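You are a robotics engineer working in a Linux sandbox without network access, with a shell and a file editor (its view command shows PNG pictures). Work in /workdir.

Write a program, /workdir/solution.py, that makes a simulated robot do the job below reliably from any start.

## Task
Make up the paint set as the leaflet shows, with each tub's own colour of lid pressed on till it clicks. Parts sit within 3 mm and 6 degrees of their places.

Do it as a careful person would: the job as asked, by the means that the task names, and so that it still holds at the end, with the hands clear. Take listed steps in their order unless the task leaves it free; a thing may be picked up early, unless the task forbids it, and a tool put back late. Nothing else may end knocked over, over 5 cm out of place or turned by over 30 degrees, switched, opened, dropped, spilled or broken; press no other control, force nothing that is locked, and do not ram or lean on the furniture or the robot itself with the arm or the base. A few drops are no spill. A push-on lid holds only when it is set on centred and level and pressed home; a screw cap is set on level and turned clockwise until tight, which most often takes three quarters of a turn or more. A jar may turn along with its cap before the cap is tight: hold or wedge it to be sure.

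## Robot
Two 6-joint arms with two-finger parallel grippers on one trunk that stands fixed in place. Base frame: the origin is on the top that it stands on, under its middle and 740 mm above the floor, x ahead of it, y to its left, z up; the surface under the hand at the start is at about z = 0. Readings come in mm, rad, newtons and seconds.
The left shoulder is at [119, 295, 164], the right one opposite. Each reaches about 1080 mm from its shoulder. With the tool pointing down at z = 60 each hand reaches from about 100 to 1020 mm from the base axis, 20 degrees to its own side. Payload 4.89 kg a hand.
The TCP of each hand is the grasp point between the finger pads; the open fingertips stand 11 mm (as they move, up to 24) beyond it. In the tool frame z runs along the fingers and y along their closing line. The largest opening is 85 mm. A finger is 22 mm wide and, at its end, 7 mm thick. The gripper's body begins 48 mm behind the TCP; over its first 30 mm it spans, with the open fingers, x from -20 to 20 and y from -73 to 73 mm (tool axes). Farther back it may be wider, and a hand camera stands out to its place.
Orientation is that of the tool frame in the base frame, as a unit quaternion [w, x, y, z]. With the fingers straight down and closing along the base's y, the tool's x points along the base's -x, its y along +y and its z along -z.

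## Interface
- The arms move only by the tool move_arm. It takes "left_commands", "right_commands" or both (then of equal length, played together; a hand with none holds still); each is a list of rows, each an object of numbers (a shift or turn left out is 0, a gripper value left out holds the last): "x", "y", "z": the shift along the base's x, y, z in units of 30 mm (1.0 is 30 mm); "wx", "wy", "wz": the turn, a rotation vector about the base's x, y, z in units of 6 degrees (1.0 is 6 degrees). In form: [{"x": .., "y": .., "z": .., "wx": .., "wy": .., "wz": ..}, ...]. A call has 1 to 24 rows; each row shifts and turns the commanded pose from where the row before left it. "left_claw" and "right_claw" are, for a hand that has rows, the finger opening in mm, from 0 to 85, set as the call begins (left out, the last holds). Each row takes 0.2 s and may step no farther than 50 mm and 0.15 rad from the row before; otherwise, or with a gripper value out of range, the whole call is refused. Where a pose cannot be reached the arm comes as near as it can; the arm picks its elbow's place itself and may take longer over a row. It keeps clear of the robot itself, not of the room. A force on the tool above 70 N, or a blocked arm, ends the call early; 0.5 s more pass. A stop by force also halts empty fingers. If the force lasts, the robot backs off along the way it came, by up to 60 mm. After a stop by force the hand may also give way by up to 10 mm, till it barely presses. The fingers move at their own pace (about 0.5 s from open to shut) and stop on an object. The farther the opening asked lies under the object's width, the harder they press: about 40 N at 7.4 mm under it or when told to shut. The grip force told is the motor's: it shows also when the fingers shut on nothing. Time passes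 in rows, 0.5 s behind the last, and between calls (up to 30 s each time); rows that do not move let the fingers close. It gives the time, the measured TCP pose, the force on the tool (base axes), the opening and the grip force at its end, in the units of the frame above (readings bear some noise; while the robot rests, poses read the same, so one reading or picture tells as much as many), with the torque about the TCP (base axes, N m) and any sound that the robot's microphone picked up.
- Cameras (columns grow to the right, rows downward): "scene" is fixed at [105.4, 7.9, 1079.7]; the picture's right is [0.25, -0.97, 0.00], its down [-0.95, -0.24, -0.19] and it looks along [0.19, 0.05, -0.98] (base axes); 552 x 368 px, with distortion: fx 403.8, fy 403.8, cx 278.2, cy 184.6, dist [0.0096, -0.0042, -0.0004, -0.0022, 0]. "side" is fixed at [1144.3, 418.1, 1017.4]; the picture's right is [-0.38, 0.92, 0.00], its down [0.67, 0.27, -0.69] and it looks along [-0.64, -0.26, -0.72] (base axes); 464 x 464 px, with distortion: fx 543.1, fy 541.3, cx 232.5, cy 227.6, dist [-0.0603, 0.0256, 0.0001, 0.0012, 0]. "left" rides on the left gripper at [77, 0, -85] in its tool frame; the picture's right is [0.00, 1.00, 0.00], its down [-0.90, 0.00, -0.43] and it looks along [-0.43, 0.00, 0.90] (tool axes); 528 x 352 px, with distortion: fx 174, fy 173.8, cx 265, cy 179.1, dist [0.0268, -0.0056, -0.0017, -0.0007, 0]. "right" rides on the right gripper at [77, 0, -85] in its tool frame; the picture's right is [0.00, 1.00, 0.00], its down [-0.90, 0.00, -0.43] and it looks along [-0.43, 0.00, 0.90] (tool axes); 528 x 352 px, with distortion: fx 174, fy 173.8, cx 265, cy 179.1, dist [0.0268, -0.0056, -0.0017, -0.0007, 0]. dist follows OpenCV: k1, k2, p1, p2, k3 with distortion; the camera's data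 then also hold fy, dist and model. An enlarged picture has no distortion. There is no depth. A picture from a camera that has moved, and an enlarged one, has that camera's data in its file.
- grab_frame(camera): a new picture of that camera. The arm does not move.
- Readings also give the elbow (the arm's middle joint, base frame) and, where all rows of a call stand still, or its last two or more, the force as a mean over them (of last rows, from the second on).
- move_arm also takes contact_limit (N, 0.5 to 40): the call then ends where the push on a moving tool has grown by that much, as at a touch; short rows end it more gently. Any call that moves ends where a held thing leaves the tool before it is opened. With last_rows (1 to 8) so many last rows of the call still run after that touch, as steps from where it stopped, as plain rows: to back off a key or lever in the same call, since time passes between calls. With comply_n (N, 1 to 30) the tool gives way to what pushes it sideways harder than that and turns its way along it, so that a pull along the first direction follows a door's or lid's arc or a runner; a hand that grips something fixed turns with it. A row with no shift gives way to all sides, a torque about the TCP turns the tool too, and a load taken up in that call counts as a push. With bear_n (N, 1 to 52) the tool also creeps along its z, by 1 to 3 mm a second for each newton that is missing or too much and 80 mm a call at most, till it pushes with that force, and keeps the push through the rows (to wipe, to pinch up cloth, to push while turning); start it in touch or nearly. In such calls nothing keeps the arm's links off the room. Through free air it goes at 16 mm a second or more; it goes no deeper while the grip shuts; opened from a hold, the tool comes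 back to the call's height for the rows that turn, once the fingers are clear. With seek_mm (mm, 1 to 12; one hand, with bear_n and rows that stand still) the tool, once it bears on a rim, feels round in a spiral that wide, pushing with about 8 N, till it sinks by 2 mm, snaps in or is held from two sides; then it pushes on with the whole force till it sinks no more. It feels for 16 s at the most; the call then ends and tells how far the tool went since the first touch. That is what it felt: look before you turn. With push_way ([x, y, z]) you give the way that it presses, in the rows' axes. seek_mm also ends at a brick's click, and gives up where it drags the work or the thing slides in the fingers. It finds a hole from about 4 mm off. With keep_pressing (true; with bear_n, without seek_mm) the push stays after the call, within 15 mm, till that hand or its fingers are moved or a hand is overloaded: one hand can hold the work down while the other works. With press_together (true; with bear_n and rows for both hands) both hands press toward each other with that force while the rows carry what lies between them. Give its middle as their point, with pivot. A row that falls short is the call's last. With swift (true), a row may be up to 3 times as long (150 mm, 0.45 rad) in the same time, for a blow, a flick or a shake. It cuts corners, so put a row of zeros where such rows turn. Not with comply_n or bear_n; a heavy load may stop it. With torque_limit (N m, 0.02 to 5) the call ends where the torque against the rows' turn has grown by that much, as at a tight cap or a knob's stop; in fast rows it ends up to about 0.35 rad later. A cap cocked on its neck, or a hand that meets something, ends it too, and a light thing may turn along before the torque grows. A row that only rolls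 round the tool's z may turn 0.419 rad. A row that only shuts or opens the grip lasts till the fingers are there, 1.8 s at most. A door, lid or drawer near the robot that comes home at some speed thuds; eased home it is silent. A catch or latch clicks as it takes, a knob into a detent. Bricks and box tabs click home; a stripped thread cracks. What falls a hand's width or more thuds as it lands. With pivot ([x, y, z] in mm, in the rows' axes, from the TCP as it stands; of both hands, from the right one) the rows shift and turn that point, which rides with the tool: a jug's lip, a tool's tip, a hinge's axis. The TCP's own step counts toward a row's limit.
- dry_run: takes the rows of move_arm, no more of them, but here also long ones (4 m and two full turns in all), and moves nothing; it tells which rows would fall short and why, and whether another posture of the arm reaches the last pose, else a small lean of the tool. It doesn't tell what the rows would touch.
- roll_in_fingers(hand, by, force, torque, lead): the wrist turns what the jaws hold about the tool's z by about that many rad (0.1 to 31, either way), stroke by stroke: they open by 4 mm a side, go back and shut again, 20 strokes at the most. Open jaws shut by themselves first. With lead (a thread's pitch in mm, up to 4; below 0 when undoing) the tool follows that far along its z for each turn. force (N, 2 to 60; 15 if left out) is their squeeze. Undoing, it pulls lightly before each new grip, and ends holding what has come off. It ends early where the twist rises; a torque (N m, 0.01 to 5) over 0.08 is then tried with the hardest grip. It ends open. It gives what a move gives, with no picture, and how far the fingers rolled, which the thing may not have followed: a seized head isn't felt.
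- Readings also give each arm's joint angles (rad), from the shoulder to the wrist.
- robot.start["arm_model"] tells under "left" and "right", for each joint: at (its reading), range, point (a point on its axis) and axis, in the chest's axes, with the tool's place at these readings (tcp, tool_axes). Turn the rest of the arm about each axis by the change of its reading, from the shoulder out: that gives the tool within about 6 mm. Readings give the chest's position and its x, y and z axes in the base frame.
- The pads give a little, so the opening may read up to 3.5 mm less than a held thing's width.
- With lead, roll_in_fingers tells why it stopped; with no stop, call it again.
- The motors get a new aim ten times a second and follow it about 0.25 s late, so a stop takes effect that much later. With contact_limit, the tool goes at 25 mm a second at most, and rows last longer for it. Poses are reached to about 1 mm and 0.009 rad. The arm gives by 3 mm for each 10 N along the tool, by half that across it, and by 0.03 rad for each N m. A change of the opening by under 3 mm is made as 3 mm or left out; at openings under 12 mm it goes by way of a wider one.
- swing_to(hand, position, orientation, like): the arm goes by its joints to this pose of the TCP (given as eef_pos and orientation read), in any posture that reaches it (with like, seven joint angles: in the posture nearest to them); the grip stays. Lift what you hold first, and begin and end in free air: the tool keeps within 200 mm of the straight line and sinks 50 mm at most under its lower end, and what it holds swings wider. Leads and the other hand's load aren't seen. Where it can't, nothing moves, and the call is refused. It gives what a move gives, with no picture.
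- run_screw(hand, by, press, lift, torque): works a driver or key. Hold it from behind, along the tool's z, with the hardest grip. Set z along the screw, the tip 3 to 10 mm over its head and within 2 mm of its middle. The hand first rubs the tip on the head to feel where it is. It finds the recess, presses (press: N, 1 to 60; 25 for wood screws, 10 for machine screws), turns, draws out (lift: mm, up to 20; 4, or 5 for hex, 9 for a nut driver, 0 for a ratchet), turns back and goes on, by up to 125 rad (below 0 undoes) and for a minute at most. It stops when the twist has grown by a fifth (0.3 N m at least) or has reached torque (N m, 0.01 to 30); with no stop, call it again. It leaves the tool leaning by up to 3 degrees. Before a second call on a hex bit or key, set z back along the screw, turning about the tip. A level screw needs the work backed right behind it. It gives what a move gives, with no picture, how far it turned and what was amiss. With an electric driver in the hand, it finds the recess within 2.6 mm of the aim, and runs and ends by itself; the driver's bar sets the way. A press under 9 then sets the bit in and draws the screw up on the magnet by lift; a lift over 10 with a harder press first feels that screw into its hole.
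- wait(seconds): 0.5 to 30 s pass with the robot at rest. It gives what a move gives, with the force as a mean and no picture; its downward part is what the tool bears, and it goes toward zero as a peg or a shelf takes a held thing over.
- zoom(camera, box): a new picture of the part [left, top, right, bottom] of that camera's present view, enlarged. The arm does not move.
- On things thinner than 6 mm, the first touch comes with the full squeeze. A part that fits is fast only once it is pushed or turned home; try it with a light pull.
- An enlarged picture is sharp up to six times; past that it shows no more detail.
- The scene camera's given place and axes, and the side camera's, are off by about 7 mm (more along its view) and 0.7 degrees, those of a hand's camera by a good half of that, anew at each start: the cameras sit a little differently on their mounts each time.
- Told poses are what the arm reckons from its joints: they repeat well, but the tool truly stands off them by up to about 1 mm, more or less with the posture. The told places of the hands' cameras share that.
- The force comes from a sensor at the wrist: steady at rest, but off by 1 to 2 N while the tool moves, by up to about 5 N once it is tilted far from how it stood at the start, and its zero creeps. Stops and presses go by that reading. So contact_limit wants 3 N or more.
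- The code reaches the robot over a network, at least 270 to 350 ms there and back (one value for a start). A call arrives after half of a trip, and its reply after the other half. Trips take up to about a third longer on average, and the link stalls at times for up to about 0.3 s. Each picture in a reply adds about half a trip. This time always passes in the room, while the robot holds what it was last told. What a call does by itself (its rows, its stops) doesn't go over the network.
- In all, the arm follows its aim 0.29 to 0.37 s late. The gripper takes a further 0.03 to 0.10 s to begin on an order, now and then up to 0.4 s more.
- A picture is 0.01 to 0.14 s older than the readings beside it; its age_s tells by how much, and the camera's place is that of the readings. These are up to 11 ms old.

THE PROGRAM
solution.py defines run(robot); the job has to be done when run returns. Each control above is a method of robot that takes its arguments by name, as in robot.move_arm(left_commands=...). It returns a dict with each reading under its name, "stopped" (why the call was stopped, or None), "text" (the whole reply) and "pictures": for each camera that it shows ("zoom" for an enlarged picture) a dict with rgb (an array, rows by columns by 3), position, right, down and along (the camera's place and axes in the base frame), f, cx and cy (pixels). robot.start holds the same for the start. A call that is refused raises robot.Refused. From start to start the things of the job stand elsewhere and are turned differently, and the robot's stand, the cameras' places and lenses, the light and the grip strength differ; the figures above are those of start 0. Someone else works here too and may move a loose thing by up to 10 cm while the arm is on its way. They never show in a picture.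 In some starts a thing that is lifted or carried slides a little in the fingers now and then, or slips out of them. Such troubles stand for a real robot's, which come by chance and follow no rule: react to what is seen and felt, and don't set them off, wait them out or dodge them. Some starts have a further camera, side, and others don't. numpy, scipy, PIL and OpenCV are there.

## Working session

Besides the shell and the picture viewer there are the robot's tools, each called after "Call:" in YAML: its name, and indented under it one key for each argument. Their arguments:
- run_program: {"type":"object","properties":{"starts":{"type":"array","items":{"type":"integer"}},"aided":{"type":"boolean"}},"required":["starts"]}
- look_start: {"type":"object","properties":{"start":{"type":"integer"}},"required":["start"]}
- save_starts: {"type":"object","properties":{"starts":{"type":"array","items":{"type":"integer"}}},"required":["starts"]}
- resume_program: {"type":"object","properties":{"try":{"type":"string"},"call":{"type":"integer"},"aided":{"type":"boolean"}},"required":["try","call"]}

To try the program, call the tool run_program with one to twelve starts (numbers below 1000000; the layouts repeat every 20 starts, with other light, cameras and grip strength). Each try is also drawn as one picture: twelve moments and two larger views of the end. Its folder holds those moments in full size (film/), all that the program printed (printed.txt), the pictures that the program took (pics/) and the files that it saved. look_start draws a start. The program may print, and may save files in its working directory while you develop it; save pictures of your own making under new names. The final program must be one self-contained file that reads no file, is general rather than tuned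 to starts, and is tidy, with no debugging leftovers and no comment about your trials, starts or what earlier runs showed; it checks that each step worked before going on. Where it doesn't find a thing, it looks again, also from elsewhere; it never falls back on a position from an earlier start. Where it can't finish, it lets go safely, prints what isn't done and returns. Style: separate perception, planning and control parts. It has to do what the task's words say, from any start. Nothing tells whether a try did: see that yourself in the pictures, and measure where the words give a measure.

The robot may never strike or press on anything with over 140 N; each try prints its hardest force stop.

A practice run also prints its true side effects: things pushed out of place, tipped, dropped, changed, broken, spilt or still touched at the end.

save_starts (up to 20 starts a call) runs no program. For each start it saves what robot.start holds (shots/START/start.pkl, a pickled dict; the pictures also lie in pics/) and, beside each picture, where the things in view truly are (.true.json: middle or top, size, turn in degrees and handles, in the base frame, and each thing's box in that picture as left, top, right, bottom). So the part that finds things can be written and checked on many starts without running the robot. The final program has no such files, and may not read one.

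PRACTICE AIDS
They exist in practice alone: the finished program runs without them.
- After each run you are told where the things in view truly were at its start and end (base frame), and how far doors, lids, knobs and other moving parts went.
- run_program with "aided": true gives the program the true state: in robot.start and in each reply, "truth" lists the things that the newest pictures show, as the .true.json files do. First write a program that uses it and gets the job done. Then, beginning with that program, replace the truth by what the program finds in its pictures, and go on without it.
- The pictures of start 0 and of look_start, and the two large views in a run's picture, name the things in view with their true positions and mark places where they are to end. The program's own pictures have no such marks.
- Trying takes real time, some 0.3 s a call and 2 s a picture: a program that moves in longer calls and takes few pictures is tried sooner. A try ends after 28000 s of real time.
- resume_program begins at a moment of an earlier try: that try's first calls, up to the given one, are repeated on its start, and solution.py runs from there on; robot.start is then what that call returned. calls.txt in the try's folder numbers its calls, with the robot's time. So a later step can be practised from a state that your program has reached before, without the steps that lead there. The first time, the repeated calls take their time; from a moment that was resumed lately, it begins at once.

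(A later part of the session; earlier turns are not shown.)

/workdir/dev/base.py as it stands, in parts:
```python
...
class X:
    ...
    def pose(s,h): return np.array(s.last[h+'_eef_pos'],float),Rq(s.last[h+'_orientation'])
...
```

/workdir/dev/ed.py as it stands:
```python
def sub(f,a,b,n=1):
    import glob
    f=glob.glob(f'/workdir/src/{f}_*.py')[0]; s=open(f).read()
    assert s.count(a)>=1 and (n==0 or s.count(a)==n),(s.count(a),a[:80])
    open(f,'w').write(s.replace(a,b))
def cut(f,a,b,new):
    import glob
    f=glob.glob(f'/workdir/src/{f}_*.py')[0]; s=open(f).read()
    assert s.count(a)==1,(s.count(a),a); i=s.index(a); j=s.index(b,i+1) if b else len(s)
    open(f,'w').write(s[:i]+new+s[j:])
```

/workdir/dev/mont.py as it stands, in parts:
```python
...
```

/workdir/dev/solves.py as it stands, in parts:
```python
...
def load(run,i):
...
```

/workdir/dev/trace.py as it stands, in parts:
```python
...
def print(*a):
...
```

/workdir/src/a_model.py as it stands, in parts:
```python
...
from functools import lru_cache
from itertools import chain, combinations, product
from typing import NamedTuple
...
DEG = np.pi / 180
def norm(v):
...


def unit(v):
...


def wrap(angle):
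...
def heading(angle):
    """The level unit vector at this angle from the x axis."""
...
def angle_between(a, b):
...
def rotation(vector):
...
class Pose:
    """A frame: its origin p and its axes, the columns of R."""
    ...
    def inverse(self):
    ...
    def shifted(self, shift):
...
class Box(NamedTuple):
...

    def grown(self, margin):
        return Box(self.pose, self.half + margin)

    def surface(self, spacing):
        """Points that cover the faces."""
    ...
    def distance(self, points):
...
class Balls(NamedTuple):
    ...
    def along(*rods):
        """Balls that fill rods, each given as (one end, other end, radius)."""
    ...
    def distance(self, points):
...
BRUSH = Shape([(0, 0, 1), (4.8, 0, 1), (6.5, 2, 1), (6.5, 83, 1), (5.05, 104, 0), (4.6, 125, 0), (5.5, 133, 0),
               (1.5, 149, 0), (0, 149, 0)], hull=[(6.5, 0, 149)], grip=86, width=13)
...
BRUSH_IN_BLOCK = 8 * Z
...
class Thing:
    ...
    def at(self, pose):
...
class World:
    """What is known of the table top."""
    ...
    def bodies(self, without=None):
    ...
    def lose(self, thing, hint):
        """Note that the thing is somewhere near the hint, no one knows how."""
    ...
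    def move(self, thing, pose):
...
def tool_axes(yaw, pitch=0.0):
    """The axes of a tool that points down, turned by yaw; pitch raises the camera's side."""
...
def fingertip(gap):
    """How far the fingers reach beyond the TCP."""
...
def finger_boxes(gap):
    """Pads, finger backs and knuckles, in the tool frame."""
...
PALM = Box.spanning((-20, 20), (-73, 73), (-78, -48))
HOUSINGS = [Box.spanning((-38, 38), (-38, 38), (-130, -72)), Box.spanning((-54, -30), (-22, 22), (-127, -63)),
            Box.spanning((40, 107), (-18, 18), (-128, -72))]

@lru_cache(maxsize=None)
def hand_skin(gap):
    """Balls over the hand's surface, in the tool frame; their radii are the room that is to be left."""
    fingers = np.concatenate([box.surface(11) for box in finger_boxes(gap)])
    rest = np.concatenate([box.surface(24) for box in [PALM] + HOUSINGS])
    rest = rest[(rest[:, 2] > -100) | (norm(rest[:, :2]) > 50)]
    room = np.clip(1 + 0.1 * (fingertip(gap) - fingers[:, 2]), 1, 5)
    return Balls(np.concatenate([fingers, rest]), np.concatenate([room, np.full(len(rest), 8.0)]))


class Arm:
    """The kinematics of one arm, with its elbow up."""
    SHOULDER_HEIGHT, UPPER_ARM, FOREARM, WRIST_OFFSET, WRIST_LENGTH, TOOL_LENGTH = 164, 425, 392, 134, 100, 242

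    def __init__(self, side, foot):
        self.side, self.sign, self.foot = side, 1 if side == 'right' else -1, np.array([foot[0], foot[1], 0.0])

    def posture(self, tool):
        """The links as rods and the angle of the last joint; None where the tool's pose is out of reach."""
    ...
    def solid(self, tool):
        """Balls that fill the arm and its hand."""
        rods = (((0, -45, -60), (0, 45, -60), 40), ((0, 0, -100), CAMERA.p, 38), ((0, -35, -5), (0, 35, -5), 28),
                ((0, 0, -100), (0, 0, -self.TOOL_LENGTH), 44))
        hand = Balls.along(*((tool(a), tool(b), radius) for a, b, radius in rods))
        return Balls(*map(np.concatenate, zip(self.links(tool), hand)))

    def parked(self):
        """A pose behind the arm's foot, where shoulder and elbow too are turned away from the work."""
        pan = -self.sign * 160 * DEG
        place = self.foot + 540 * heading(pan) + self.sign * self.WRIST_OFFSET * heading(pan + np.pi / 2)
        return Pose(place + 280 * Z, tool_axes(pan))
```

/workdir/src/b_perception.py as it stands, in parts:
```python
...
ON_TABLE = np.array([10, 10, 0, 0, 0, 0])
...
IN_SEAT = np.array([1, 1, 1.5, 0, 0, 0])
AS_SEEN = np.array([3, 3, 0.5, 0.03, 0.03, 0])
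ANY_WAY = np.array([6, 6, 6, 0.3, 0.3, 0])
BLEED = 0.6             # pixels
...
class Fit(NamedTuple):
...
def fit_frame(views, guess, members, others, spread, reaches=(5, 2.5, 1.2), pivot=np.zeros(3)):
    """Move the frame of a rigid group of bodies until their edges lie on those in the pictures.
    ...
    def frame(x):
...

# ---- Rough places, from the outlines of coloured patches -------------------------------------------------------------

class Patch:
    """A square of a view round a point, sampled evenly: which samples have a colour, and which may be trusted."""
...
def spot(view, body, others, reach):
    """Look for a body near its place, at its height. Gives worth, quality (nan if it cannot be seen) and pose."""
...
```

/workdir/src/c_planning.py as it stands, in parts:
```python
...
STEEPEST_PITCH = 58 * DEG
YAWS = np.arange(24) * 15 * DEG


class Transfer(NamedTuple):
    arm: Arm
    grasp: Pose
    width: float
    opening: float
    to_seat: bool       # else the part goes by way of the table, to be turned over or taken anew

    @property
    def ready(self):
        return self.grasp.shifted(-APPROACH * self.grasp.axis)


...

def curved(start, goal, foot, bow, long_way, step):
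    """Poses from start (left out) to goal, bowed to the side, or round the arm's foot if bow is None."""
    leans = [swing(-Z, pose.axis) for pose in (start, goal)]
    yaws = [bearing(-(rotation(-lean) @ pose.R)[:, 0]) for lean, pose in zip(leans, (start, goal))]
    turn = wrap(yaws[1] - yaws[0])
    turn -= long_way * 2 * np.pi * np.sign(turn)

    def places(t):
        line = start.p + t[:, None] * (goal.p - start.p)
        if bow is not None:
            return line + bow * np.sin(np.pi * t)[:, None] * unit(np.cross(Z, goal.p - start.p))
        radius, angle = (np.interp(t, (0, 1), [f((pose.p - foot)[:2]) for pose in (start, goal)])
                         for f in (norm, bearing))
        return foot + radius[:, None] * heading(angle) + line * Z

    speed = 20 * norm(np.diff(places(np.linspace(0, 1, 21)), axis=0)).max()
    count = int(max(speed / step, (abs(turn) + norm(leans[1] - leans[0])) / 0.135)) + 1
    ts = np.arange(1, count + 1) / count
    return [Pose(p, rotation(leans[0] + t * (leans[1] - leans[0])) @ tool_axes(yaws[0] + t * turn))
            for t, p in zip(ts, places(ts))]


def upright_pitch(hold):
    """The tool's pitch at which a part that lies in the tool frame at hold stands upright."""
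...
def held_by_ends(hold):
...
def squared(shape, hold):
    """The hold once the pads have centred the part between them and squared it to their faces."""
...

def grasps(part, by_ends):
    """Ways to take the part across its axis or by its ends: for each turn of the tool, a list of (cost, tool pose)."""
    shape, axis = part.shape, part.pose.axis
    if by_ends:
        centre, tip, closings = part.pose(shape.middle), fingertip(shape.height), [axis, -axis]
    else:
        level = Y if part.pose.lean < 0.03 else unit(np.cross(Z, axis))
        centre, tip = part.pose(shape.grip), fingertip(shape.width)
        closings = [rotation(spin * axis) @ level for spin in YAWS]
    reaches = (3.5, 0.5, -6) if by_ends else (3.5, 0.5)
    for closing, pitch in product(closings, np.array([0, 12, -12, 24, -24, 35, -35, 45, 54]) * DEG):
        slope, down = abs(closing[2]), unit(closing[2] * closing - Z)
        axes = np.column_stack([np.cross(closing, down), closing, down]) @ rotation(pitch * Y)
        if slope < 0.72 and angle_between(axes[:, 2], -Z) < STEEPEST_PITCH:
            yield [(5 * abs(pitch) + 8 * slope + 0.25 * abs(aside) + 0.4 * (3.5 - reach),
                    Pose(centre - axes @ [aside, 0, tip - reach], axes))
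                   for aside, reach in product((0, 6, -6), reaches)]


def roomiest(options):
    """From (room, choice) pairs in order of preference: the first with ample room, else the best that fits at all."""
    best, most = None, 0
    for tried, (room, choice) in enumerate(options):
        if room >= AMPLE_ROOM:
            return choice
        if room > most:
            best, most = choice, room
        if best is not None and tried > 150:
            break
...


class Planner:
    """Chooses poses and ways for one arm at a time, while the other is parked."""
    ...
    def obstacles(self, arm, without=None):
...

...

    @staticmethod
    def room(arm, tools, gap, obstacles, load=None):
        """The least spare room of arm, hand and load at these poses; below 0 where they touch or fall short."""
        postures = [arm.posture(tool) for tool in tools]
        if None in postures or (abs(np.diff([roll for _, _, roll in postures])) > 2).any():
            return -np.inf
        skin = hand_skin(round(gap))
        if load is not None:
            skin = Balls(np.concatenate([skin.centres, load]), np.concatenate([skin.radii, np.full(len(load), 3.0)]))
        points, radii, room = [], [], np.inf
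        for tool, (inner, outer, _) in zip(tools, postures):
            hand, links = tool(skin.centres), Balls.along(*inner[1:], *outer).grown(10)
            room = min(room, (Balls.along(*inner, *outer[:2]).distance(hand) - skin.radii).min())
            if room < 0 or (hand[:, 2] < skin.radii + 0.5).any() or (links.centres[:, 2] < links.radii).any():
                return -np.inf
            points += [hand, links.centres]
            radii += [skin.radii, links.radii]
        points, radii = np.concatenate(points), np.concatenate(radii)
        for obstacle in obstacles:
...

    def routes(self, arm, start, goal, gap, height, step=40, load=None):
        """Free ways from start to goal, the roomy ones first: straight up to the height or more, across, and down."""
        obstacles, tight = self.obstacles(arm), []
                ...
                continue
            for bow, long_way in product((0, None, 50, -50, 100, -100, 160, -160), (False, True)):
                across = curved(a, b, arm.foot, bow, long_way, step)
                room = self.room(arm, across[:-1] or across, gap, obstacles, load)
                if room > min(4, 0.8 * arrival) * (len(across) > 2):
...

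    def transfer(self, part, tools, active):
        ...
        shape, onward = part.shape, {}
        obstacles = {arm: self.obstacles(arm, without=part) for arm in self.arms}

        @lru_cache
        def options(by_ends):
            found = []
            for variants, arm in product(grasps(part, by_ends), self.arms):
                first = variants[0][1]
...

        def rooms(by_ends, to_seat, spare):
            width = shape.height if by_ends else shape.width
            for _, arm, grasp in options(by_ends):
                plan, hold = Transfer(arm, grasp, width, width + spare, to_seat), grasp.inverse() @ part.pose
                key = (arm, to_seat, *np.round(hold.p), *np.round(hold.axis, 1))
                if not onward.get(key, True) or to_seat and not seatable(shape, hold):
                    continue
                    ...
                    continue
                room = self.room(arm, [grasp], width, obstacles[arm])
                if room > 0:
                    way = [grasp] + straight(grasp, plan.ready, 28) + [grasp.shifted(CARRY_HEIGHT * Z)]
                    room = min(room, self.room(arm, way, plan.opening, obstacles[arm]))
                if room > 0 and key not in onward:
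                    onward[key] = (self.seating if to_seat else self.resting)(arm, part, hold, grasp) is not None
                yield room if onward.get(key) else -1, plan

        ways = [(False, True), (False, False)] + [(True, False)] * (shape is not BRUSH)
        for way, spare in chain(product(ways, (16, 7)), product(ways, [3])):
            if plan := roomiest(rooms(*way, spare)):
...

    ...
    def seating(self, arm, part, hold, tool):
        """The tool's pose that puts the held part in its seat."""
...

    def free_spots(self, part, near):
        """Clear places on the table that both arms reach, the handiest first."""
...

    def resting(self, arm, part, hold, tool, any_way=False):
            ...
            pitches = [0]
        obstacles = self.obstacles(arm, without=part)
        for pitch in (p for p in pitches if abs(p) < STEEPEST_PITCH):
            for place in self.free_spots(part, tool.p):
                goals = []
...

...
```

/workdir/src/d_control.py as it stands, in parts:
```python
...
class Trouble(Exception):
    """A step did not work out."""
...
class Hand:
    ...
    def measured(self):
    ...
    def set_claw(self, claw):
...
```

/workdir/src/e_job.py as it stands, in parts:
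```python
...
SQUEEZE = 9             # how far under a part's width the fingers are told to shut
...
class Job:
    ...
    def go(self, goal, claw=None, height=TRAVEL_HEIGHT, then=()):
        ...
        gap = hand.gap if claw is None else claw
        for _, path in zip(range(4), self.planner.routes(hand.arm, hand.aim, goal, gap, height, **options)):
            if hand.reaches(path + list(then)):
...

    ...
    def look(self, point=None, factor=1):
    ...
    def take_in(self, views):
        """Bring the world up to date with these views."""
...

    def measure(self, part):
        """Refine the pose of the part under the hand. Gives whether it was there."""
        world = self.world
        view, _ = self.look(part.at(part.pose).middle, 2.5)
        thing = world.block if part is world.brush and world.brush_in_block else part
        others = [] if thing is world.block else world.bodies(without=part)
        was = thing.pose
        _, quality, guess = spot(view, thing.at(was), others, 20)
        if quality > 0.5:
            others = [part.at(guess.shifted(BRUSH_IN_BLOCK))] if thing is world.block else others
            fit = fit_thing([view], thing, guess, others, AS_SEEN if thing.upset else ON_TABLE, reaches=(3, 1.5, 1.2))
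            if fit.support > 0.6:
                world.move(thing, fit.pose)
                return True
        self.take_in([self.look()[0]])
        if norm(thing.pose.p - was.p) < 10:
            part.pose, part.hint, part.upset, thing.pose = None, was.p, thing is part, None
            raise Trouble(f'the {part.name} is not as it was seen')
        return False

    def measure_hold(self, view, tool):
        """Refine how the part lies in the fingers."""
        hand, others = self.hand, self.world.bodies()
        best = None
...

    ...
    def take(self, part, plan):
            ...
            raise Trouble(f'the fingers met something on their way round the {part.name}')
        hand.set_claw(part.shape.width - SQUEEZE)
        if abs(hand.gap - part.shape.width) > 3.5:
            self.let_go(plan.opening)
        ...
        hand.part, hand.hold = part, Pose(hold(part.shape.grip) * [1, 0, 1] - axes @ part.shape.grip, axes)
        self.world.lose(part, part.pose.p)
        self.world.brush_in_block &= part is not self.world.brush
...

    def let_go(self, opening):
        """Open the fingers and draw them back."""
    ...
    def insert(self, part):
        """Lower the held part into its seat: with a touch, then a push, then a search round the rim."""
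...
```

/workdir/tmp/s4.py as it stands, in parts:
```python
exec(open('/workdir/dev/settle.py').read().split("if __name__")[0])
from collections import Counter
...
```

```bash
cd /workdir; cat > tmp/e.py <<'EOF'
import sys; sys.path.insert(0,'/workdir/dev')
from ed import *
cut('a','@lru_cache(maxsize=None)\ndef hand_skin','class Arm','''@lru_cache(maxsize=None)
def hand_skin(gap, snug):
    """Balls over the hand's surface, in the tool frame. Their radii are the room to be left; snug fingers may graze."""
    fingers = np.concatenate([box.surface(11) for box in finger_boxes(gap)])
    rest = np.concatenate([box.surface(24) for box in [PALM] + HOUSINGS])
    rest = rest[(rest[:, 2] > -100) | (norm(rest[:, :2]) > 50)]
    back = fingertip(gap) - fingers[:, 2]
    room = np.clip(0.1 * back - 3.5, -0.6, 2) if snug else np.clip(0.1 * back + 1, 1, 5)
    return Balls(np.concatenate([fingers, rest]), np.concatenate([room, np.full(len(rest), 8.0)]))


''')
cut('c','def grasps(','def roomiest','''def grasps(part, by_ends, fine):
    """Ways to take the part across its axis or by its ends: for each turn of the tool, a list of (cost, tool pose)."""
    shape, axis = part.shape, part.pose.axis
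    if by_ends:
        centre, tip, closings = part.pose(shape.middle), fingertip(shape.height), [axis, -axis]
    else:
        level = Y if part.pose.lean < 0.03 else unit(np.cross(Z, axis))
        centre, tip = part.pose(shape.grip), fingertip(shape.width)
        closings = [rotation(spin * DEG * axis) @ level for spin in range(0, 360, 5 if fine else 15)]
    reaches = (3.5, 0.5) + (-6,) * by_ends + (-3,) * (fine and shape is not BRUSH)
    lowers = (0, 18, 36) if shape is BRUSH else (0,)
    for closing, pitch in product(closings, np.array([0, 12, -12, 24, -24, 35, -35, 45, 54]) * DEG):
        slope, down = abs(closing[2]), unit(closing[2] * closing - Z)
        axes = np.column_stack([np.cross(closing, down), closing, down]) @ rotation(pitch * Y)
        if slope < 0.72 and angle_between(axes[:, 2], -Z) < STEEPEST_PITCH:
            yield [(5 * abs(pitch) + 8 * slope + 0.25 * abs(aside) + 0.4 * (3.5 - reach) + 0.2 * lower,
                    Pose(centre - lower * axis - axes @ [aside, 0, tip - reach], axes))
                   for aside, reach, lower in product((0, 6, -6), reaches, lowers)]


''')
cut('c','    @staticmethod\n    def room(','    def routes','''    @staticmethod
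    def room(arm, tools, gap, obstacles, load=None, snug=False):
        """The least spare room of arm, hand and load at these poses; below 0 where they touch or fall short."""
        skin = hand_skin(round(gap), snug)
        if load is not None:
            skin = Balls(np.concatenate([skin.centres, load]), np.concatenate([skin.radii, np.full(len(load), 3.0)]))
        hands = [Balls(tool(skin.centres), skin.radii) for tool in tools]
        room = Balls.joined(hands).clearance(obstacles, floor=0.8)
        if room < -2:
            return room
        postures = [arm.posture(tool) for tool in tools]
        if None in postures or (abs(np.diff([roll for _, _, roll in postures])) > 2).any():
            return -np.inf
        own = min(hand.clearance([Balls.along(*inner, *outer[:2])]) for hand, (inner, outer, _) in zip(hands, postures))
        links = Balls.joined(Balls.along(*inner[1:], *outer).grown(10) for inner, outer, _ in postures)
        return min(room, own, links.clearance(obstacles, floor=0)) if own > 0 else -np.inf

''')
sub('a','''    def grown(self, margin):
        return Balls(self.centres, self.radii + margin)
''','''    @staticmethod
    def joined(groups):
        return Balls(*map(np.concatenate, zip(*groups)))

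    def grown(self, margin):
        return Balls(self.centres, self.radii + margin)

    def clearance(self, solids, floor=-np.inf):
        """The least gap to the solids; minus infinity where a ball reaches under the floor."""
        least = np.inf if (self.centres[:, 2] - np.maximum(self.radii, 0)).min() > floor else -np.inf
        for solid in solids:
            if least > -2:
                least = min(least, (solid.distance(self.centres) - self.radii).min())
        return least
''')
sub('a',"return Balls(*map(np.concatenate, zip(self.links(tool), hand)))","return Balls.joined([self.links(tool), hand])")
sub('c',"def options(by_ends):","def options(by_ends, snug):")
sub('c',"product(grasps(part, by_ends), self.arms)","product(grasps(part, by_ends, snug), self.arms)")
sub('c',"""            width = shape.height if by_ends else shape.width
            for _, arm, grasp in options(by_ends):""","""            width, snug = shape.height if by_ends else shape.width, spare < 5
            for _, arm, grasp in options(by_ends, snug):""")
sub('c',"room = self.room(arm, [grasp], width, obstacles[arm])","room = self.room(arm, [grasp], width, obstacles[arm], snug=snug)")
sub('c',"self.room(arm, way, plan.opening, obstacles[arm]))","self.room(arm, way, plan.opening, obstacles[arm], snug=snug))")
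sub('c',"        obstacles = {arm: self.obstacles(arm, without=part) for arm in self.arms}\n","""        obstacles = {arm: sorted(self.obstacles(arm, without=part), key=lambda o: o.distance(part.pose.p[None])[0])
                     for arm in self.arms}
""")
EOF
python3 tmp/e.py; (timeout 570 python3 tmp/s4.py 1 5 6 8 21 25 43 52 71 90 91 92 99 > tmp/o1.txt & timeout 570 python3 tmp/s4.py 2 2 6 11 18 32 44 47 51 67 75 88 92 98 >tmp/o2.txt; wait); cat tmp/o1.txt tmp/o2.txt
```

```text
5 6 blue lid path seat-tight at [30. 52. 19.] [ 273. -159.   19.] lean 18 dir 139 t 3.7
6 2 orange lid path seat-tight at [32.  0. 14.] [360.  -8.  14.] lean 0 dir 56 t 5.6
8 6 green lid holder ends-tight at [-31. -16.  25.] [331. -88.  25.] lean 90 dir -121 t 3.9
21 2 green lid holder seat-tight at [-28.  -9.  19.] [351.  52.  19.] lean 18 dir 143 t 4.2
25 5 blue lid holder table-tight at [20. -1. 19.] [195.  62.  19.] lean 162 dir -124 t 7.6
43 8 yellow lid holder seat-tight at [86. 11. 19.] [266.  32.  19.] lean 19 dir -34 t 4.1
52 6 blue lid holder table-tight at [ 20. -48.  25.] [278. -59.  25.] lean 90 dir 123 t 6.6
71 6 yellow lid path seat-tight at [-28.  11.  22.] [ 329. -115.   22.] lean 29 dir -92 t 5.0
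90 1 orange lid holder seat-tight at [-29.   6.  14.] [231. 120.  14.] lean 0 dir 19 t 5.6
91 4 brush path table-tight at [ 67. 124.   6.] [352.  14.   6.] lean 90 dir -161 t 5.2
92 7 green lid holder table-tight at [-76.  -2.  19.] [316. 161.  19.] lean 160 dir -59 t 4.0
99 4 green lid holder table-tight at [-8. -5. 25.] [232. 102.  25.] lean 90 dir 97 t 6.1
[(('brush', 'table-tight'), 1), (('lid', 'ends-tight'), 1), (('lid', 'seat-tight'), 6), (('lid', 'table-tight'), 4)]
2 9 green tub holder table-tight at [-34.  -6.  23.] [218. 103.  23.] lean 90 dir 125 t 8.6
6 4 yellow lid holder seat-tight at [90.  8. 14.] [234.   3.  14.] lean 0 dir -162 t 4.4
11 7 blue lid holder table at [ 5. -3. 26.] [318.  80.  26.] lean 64 dir 85 t 8.5
18 7 orange lid holder NONE at [34.  7. 19.] [329.  51.  19.] lean 161 dir 43 t 9.6
32 8 brush holder seat at [127.  53.  15.] [304. -12.  15.] lean 86 dir 177 t 1.0
44 3 purple lid holder NONE at [ 28. -54.  14.] [192.  96.  14.] lean 180 dir 150 t 8.7
47 3 purple lid holder NONE at [ 32. -56.  14.] [192.  92.  14.] lean 180 dir 62 t 9.9
51 8 green lid path NONE at [21.  9. 25.] [268.  97.  25.] lean 90 dir -41 t 6.3
67 0 purple tub holder table-tight at [37. -3. 23.] [370. 196.  23.] lean 90 dir 47 t 8.8
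75 5 blue lid holder NONE at [ 35. -15.  25.] [214.  55.  25.] lean 90 dir 128 t 5.3
88 6 yellow lid path seat-tight at [27. 51. 19.] [ 276. -158.   19.] lean 19 dir 35 t 4.1
92 9 brush holder table at [136.  18.  15.] [236. -67.  15.] lean 83 dir -153 t 1.2
98 5 blue lid holder table-tight at [-12.  -6.  26.] [167.  47.  26.] lean 64 dir 114 t 8.5
[(('brush', 'seat'), 1), (('brush', 'table'), 1), (('lid', 'NONE'), 5), (('lid', 'seat-tight'), 2), (('lid', 'table'), 1), (('lid', 'table-tight'), 1), (('tub', 'table-tight'), 2)]
```

```bash
cd /workdir; grep -h -B3 "no free way" runs/01[0-2]*/trace.txt | cut -c1-230 | head -70
```

```text
  [151] t302.8 measure: orange tub [21.4, 129.8, 15.4] lean91 yaw55 sup0.99/109 TRUE [7.0, 127.0, 16.0] tilt90 z[-6.0, 37.0]
    [154] t309.0 lim 5 [-2.4, 124.0, 33.1] F [-0.4, 0.4, -0.1] gap 47.4 
  [156] t312.8 take: orange tub left TABLE hold [-14.9  -0.   26.4] pitch 66.6 gap 30.7
## Trouble: the left hand has no free way to [ 464. -184.   85.].
--
  [84] t151.2 take: orange tub right TABLE hold [-16.   -0.   26.7] pitch 66.0 gap 30.8
  [87] t155.7 measure_hold: [-15.4  -0.1  26.2] pitch 65.9 sup0.99/91 TRUE [360.0, 209.0, 73.0] tilt9 z[55.0, 92.0]
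  [90] t159.2 measure_hold: [-15.4  -0.1  26.3] pitch 65.7 sup0.93/91 TRUE [360.0, 180.0, 72.0] tilt9 z[54.0, 91.0]
## Trouble: the right hand has no free way to [376. 158.  86.].
--
   DROP purple tub over table -25
## Trouble: the purple tub slipped out of the fingers.
  [235] t409.1 examine: purple tub hint [454. 399.  16.] -> [464.0, 395.9, 16.3] lean92 yaw-20 TRUE [450.0, 401.0, 16.0] tilt90 z[-3.0, 34.0]
## Trouble: the right hand has no free way to [-402. -731.  280.].
## Trouble: the right hand has no free way to [-402. -731.  280.].
## Trouble: the right hand has no free way to [-402. -731.  280.].
## Trouble: the right hand has no free way to [-402. -731.  280.].
--
   DROP red lid over holder 0
## Trouble: the red lid slipped out of the fingers.
  [486] t816.8 examine: red lid hint [248.  78.  16.] -> [239.6, 86.9, 25.0] lean90 yaw-62 TRUE [242.0, 82.0, 25.0] tilt90 z[7.0, 43.0]
## Trouble: the right hand has no free way to [-402. -731.  280.].
## Trouble: the right hand has no free way to [-402. -731.  280.].
## Trouble: the right hand has no free way to [-402. -731.  280.].
## Trouble: the right hand has no free way to [-402. -731.  280.].
--
  [367] t665.8 survey: stand [588.5, 105.5, 0.0] lean0 yaw1
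## Trouble: the green tub was not found.
  [400] t724.0 examine: green tub hint [318. 183.  16.] -> None TRUE [317.0, 182.0, 15.0] tilt180 z[0.0, 30.0]
## Trouble: the right hand has no free way to [-402. -731.  280.].
```

```bash
cd /workdir; cat > dev/st.py <<'EOF'
exec(open('/workdir/dev/lib.py').read())
def UP(p): return None if p is None else Pose(p[0],np.array(p[1]))
def state(run,n):
    s=pickle.load(open(f'/workdir/runs/{run}/states.pkl','rb'))[n]; rec=pickle.load(open(f'/workdir/runs/{run}/rec.pkl','rb'))
    A={h:Arm(h,rec[0][2]['arm_model'][h]['point'][0]) for h in ('left','right')}
    w=World(); w.holder,w.stand,w.brush_in_block=UP(s['holder']),UP(s['stand']),s['bib']; T={t.name:t for t in w.parts+[w.block]}
    for nm,(p,h,pl,up) in s['things'].items(): T[nm].pose,T[nm].hint,T[nm].placed,T[nm].upset=UP(p),h,pl,up
    return s,rec,A,w,T,Planner(w,list(A.values()))
EOF
cat > tmp/s5.py <<'EOF'
exec(open('/workdir/dev/st.py').read())
for run,n in (('012_start5',235),('012_start5',486),('012_start6',400)):
    s,rec,A,w,T,P=state(run,n); a=A['right']; aim=UP(s['hands']['right'][0])
    print(run,n,[r[0] for r in rec[n:n+4]],aim.p,'roll',a.posture(aim) and a.posture(aim)[2],'stand',w.stand.p, 'routes',[len(r) for _,r in zip(range(2),P.routes(a,aim,a.parked(),85,280))])
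    print('   rise',[ (z,bool(a.posture(aim.shifted(z*Z))),round(P.room(a,[aim.shifted(z*Z)],85,P.obstacles(a)))) if P.room(a,[aim.shifted(z*Z)],85,P.obstacles(a))>-1e9 else None for z in range(0,300,30)])
    print('   ',rec[n+1][2]['text'][:200] if rec[n+1][0]=='dry_run' else '')
EOF
python3 tmp/s5.py
```

```text
012_start5 235 ['zoom', 'move_arm', 'dry_run', 'move_arm'] [400.69 373.83 115.03] roll 1.5334127107566442 stand [571.98 165.     0.  ] routes []
   rise [(0, True, 73), (30, True, 101), (60, True, 100), (90, True, 98), None, None, None, None, None, None]
    
012_start5 486 ['zoom', 'move_arm', 'dry_run', 'move_arm'] [265.79  88.67 114.83] roll -2.7256051145843516 stand [571.98 165.     0.  ] routes []
   rise [(0, True, 60), (30, True, 90), (60, True, 111), (90, True, 111), (120, True, 111), (150, True, 111), (180, True, 111), (210, True, 111), (240, True, 111), (270, True, 111)]
    
012_start6 400 ['zoom', 'dry_run', 'move_arm', 'grab_frame'] [336.35 193.33 114.97] roll -2.7186656186295934 stand [588.5 105.5   0. ] routes []
   rise [(0, True, 111), (30, True, 111), (60, True, 111), (90, True, 111), (120, True, 111), (150, True, 111), (180, True, 111), (210, True, 111), (240, True, 111), (270, True, 111)]
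    every row is in reach
```

```bash
cd /workdir; cat > tmp/e.py <<'EOF'
import sys; sys.path.insert(0,'/workdir/dev')
from ed import *
sub('c',"floor=0.8","floor=0.5")
sub('c',"(-6,) * by_ends","(-6, -12) * by_ends")
sub('c','''def curved(start, goal, foot, bow, long_way, step):
    """Poses from start (left out) to goal, bowed to the side, or round the arm's foot if bow is None."""''',
'''def curved(start, goal, foot, bow, winding, step):
    """Poses from start (left out) to goal, bowed to the side, or round the arm's foot if bow is None.

    The tool turns the short way round, and by as many full turns more as winding says.
    """''')
sub('c','''    turn = wrap(yaws[1] - yaws[0])
    turn -= long_way * 2 * np.pi * np.sign(turn)
''','''    turn = wrap(yaws[1] - yaws[0]) + 2 * np.pi * winding
''')
sub('c','''            for bow, long_way in product((0, None, 50, -50, 100, -100, 160, -160), (False, True)):
                across = curved(a, b, arm.foot, bow, long_way, step)
''','''            for bow, winding in product((0, None, 50, -50, 100, -100, 160, -160), (0, 1, -1)):
                across = curved(a, b, arm.foot, bow, winding, step)
''')
sub('c','''    def routes(self, arm, start, goal, gap, height, step=40, load=None):
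''','''    def routes(self, arm, start, goal, gap, height, **carrying):
        """Free ways from start to goal: the direct ones, then those by way of a pose in the middle of the arm's range."""
        yield from islice(self.direct_routes(arm, start, goal, gap, height, **carrying), 3)
        for pan, high in product((0, 45, -45), (280, 200)):
            middle = arm.easy_pose(arm.sign * pan * DEG, 420, high)
            first = next(self.direct_routes(arm, start, middle, gap, min(height, high), **carrying), None)
            if first:
                yield from (first + second for second in
                            islice(self.direct_routes(arm, middle, goal, gap, min(height, high), **carrying), 1))

    def direct_routes(self, arm, start, goal, gap, height, step=40, load=None):
''')
sub('a',"from itertools import chain, combinations, product","from itertools import chain, combinations, islice, product")
cut('a','    def parked(self):',None,'''    def easy_pose(self, pan, reach, height):
        """The tool's pose when it points down, with the last joint in the middle of its range."""
        place = self.foot + reach * heading(pan) + self.sign * self.WRIST_OFFSET * heading(pan + np.pi / 2)
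        return Pose(place + height * Z, tool_axes(pan))

    def parked(self):
        """A pose behind the arm's foot, where shoulder and elbow too are turned away from the work."""
        return self.easy_pose(-self.sign * 160 * DEG, 540, 280)


''')
# transfer targets
sub('c','''class Transfer(NamedTuple):''','''TO_SEAT, TO_TURN_UP, TO_OPEN_TABLE = range(3)


class Transfer(NamedTuple):''')
sub('c','''    to_seat: bool       # else the part goes by way of the table, to be turned over or taken anew
''','''    target: int
''')
sub('c','''YAWS = np.arange(24) * 15 * DEG


TO_SEAT, TO_TURN_UP, TO_OPEN_TABLE = range(3)
''','''YAWS = np.arange(24) * 15 * DEG

# A part that is taken goes to its seat; or onto the table, turned up as far as can be; or just out into the open.
TO_SEAT, TO_TURN_UP, TO_THE_OPEN = range(3)
''')
sub('c',"def rooms(by_ends, to_seat, spare):","def rooms(by_ends, target, spare):")
sub('c',"width + spare, to_seat), grasp","width + spare, target), grasp")
sub('c',"key = (arm, to_seat,","key = (arm, target,")
sub('c',"or to_seat and not seatable","or target == TO_SEAT and not seatable")
sub('c',"""                    onward[key] = (self.seating if to_seat else self.resting)(arm, part, hold, grasp) is not None
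""","""                    onward[key] = (self.seating(arm, part, hold, grasp) if target == TO_SEAT else
                                   self.resting(arm, part, hold, grasp, target)) is not None
""")
sub('c',"""        ways = [(False, True), (False, False)] + [(True, False)] * (shape is not BRUSH)
""","""        ways = [(False, TO_SEAT), (False, TO_TURN_UP)]
        ways += [(True, TO_THE_OPEN), (False, TO_THE_OPEN)] * (shape is not BRUSH)
""")
cut('c','    def free_spots','        obstacles = self.obstacles(arm, without=part)\n        for pitch in','''    def free_places(self, part, near):
        """Clear places on the table that both arms reach, the handiest first."""
        places = np.array(list(product(np.arange(150, 500, 30.0), np.arange(-300, 301, 30.0), [10.0])))
        clear = np.min([o.distance(places) for o in self.world.obstacles(without=part)], axis=0)
        good = (clear > 45) & np.all([abs(norm((places - arm.foot)[:, :2]) - 550) < 210 for arm in self.arms], axis=0)
        chosen = []
        for place in places[good][np.argsort((norm(places - near) - 4 * np.minimum(clear, 110))[good])]:
            if all(norm(place - other) > 80 for other in chosen):
                chosen.append(place)
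        return chosen[:4]

    def resting(self, arm, part, hold, tool, target):
        """The tool's pose that sets the held part on the table: upright if that can be, else on its side."""
        upright = upright_pitch(hold)
        pitches = [upright - np.sign(upright) * left * DEG for left in (0, 9, 18) if part.shape is not BRUSH]
        if (tool @ hold).lean > 115 * DEG or part.shape is BRUSH or target == TO_THE_OPEN:
            pitches += [wrap(upright + side * 90 * DEG) for side in (-1, 1)]
        if target == TO_THE_OPEN:
            pitches = [0] if held_by_ends(hold) else pitches + [wrap(upright + np.pi)]
''')
sub('c',"self.free_spots(","self.free_places(")

# job
sub('e',"for _, path in zip(range(4), self.planner.routes(hand.arm, hand.aim, goal, gap, height, **options)):","for path in islice(self.planner.routes(hand.arm, hand.aim, goal, gap, height, **options), 5):")
cut('e','    def measure(self, part):','    def measure_hold','''    def measure(self, part):
        """Refine the place of the part under the hand. Gives whether it was there."""
        world = self.world
        view, _ = self.look(part.at(part.pose).middle, 2.5)
        thing = world.block if part is world.brush and world.brush_in_block else part
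        others = [] if thing is world.block else world.bodies(without=part)
        was = thing.pose
        _, quality, guess = spot(view, thing.at(was), others, 20)
        if quality > 0.5:
            others = [part.at(guess.shifted(BRUSH_IN_BLOCK))] if thing is world.block else others
            fit = fit_level([view], thing, guess, others)
            if fit.support > 0.6:
                world.move(thing, fit.pose)
                if thing.upset and norm(fit.pose.p - was.p) > 6:
                    raise Unsettled(part)
                return True
        self.take_in([self.look()[0]])
        if norm(thing.pose.p - was.p) < 10:
            part.pose, part.hint, part.upset, thing.pose = None, was.p, thing is part, None
            raise Trouble(f'the {part.name} is not as it was seen')
        return False

'''.replace('''            if fit.support > 0.6:
                world.move(thing, fit.pose)
                if thing.upset and norm(fit.pose.p - was.p) > 6:
                    raise Unsettled(part)
''','''            if fit.support > 0.6:
                world.move(thing, fit.pose)
'''))
sub('b','''

# ---- Rough places,''','''

def fit_level(views, thing, guess, others):
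    """Fit a thing whose height and lean are known."""
    frame = Pose(guess(thing.shape.middle))
    spread = ON_TABLE + np.array([0, 0, 0, 0, 0, 0.1]) * thing.upset
    fit = fit_frame(views, frame, [thing.at(frame.inverse() @ guess)], others, spread, reaches=(3, 1.5, 1.2))
    return fit._replace(pose=fit.pose @ frame.inverse() @ guess)


# ---- Rough places,''')
sub('b',"AS_SEEN = np.array([3, 3, 0.5, 0.03, 0.03, 0])\n","")
cut('e',"        hand.set_claw(part.shape.width - SQUEEZE)\n","        self.world.lose(part, part.pose.p)",'''        hand.set_claw(plan.width - SQUEEZE)
        if abs(hand.gap - plan.width) > 3.5:
            self.let_go(plan.opening)
            raise Trouble(f'the fingers did not close on the {part.name}')
        hand.part, hand.hold = part, squared(part.shape, hand.measured.inverse() @ part.pose)
''')
EOF
python3 tmp/e.py; python3 tmp/s5.py | grep -v rise
```

```text
012_start5 235 ['zoom', 'move_arm', 'dry_run', 'move_arm'] [400.69 373.83 115.03] roll 1.5334127107566442 stand [571.98 165.     0.  ] routes [60, 60]
    
012_start5 486 ['zoom', 'move_arm', 'dry_run', 'move_arm'] [265.79  88.67 114.83] roll -2.7256051145843516 stand [571.98 165.     0.  ] routes [57, 59]
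    
012_start6 400 ['zoom', 'dry_run', 'move_arm', 'grab_frame'] [336.35 193.33 114.97] roll -2.7186656186295934 stand [588.5 105.5   0. ] routes [67, 69]
    every row is in reach
```

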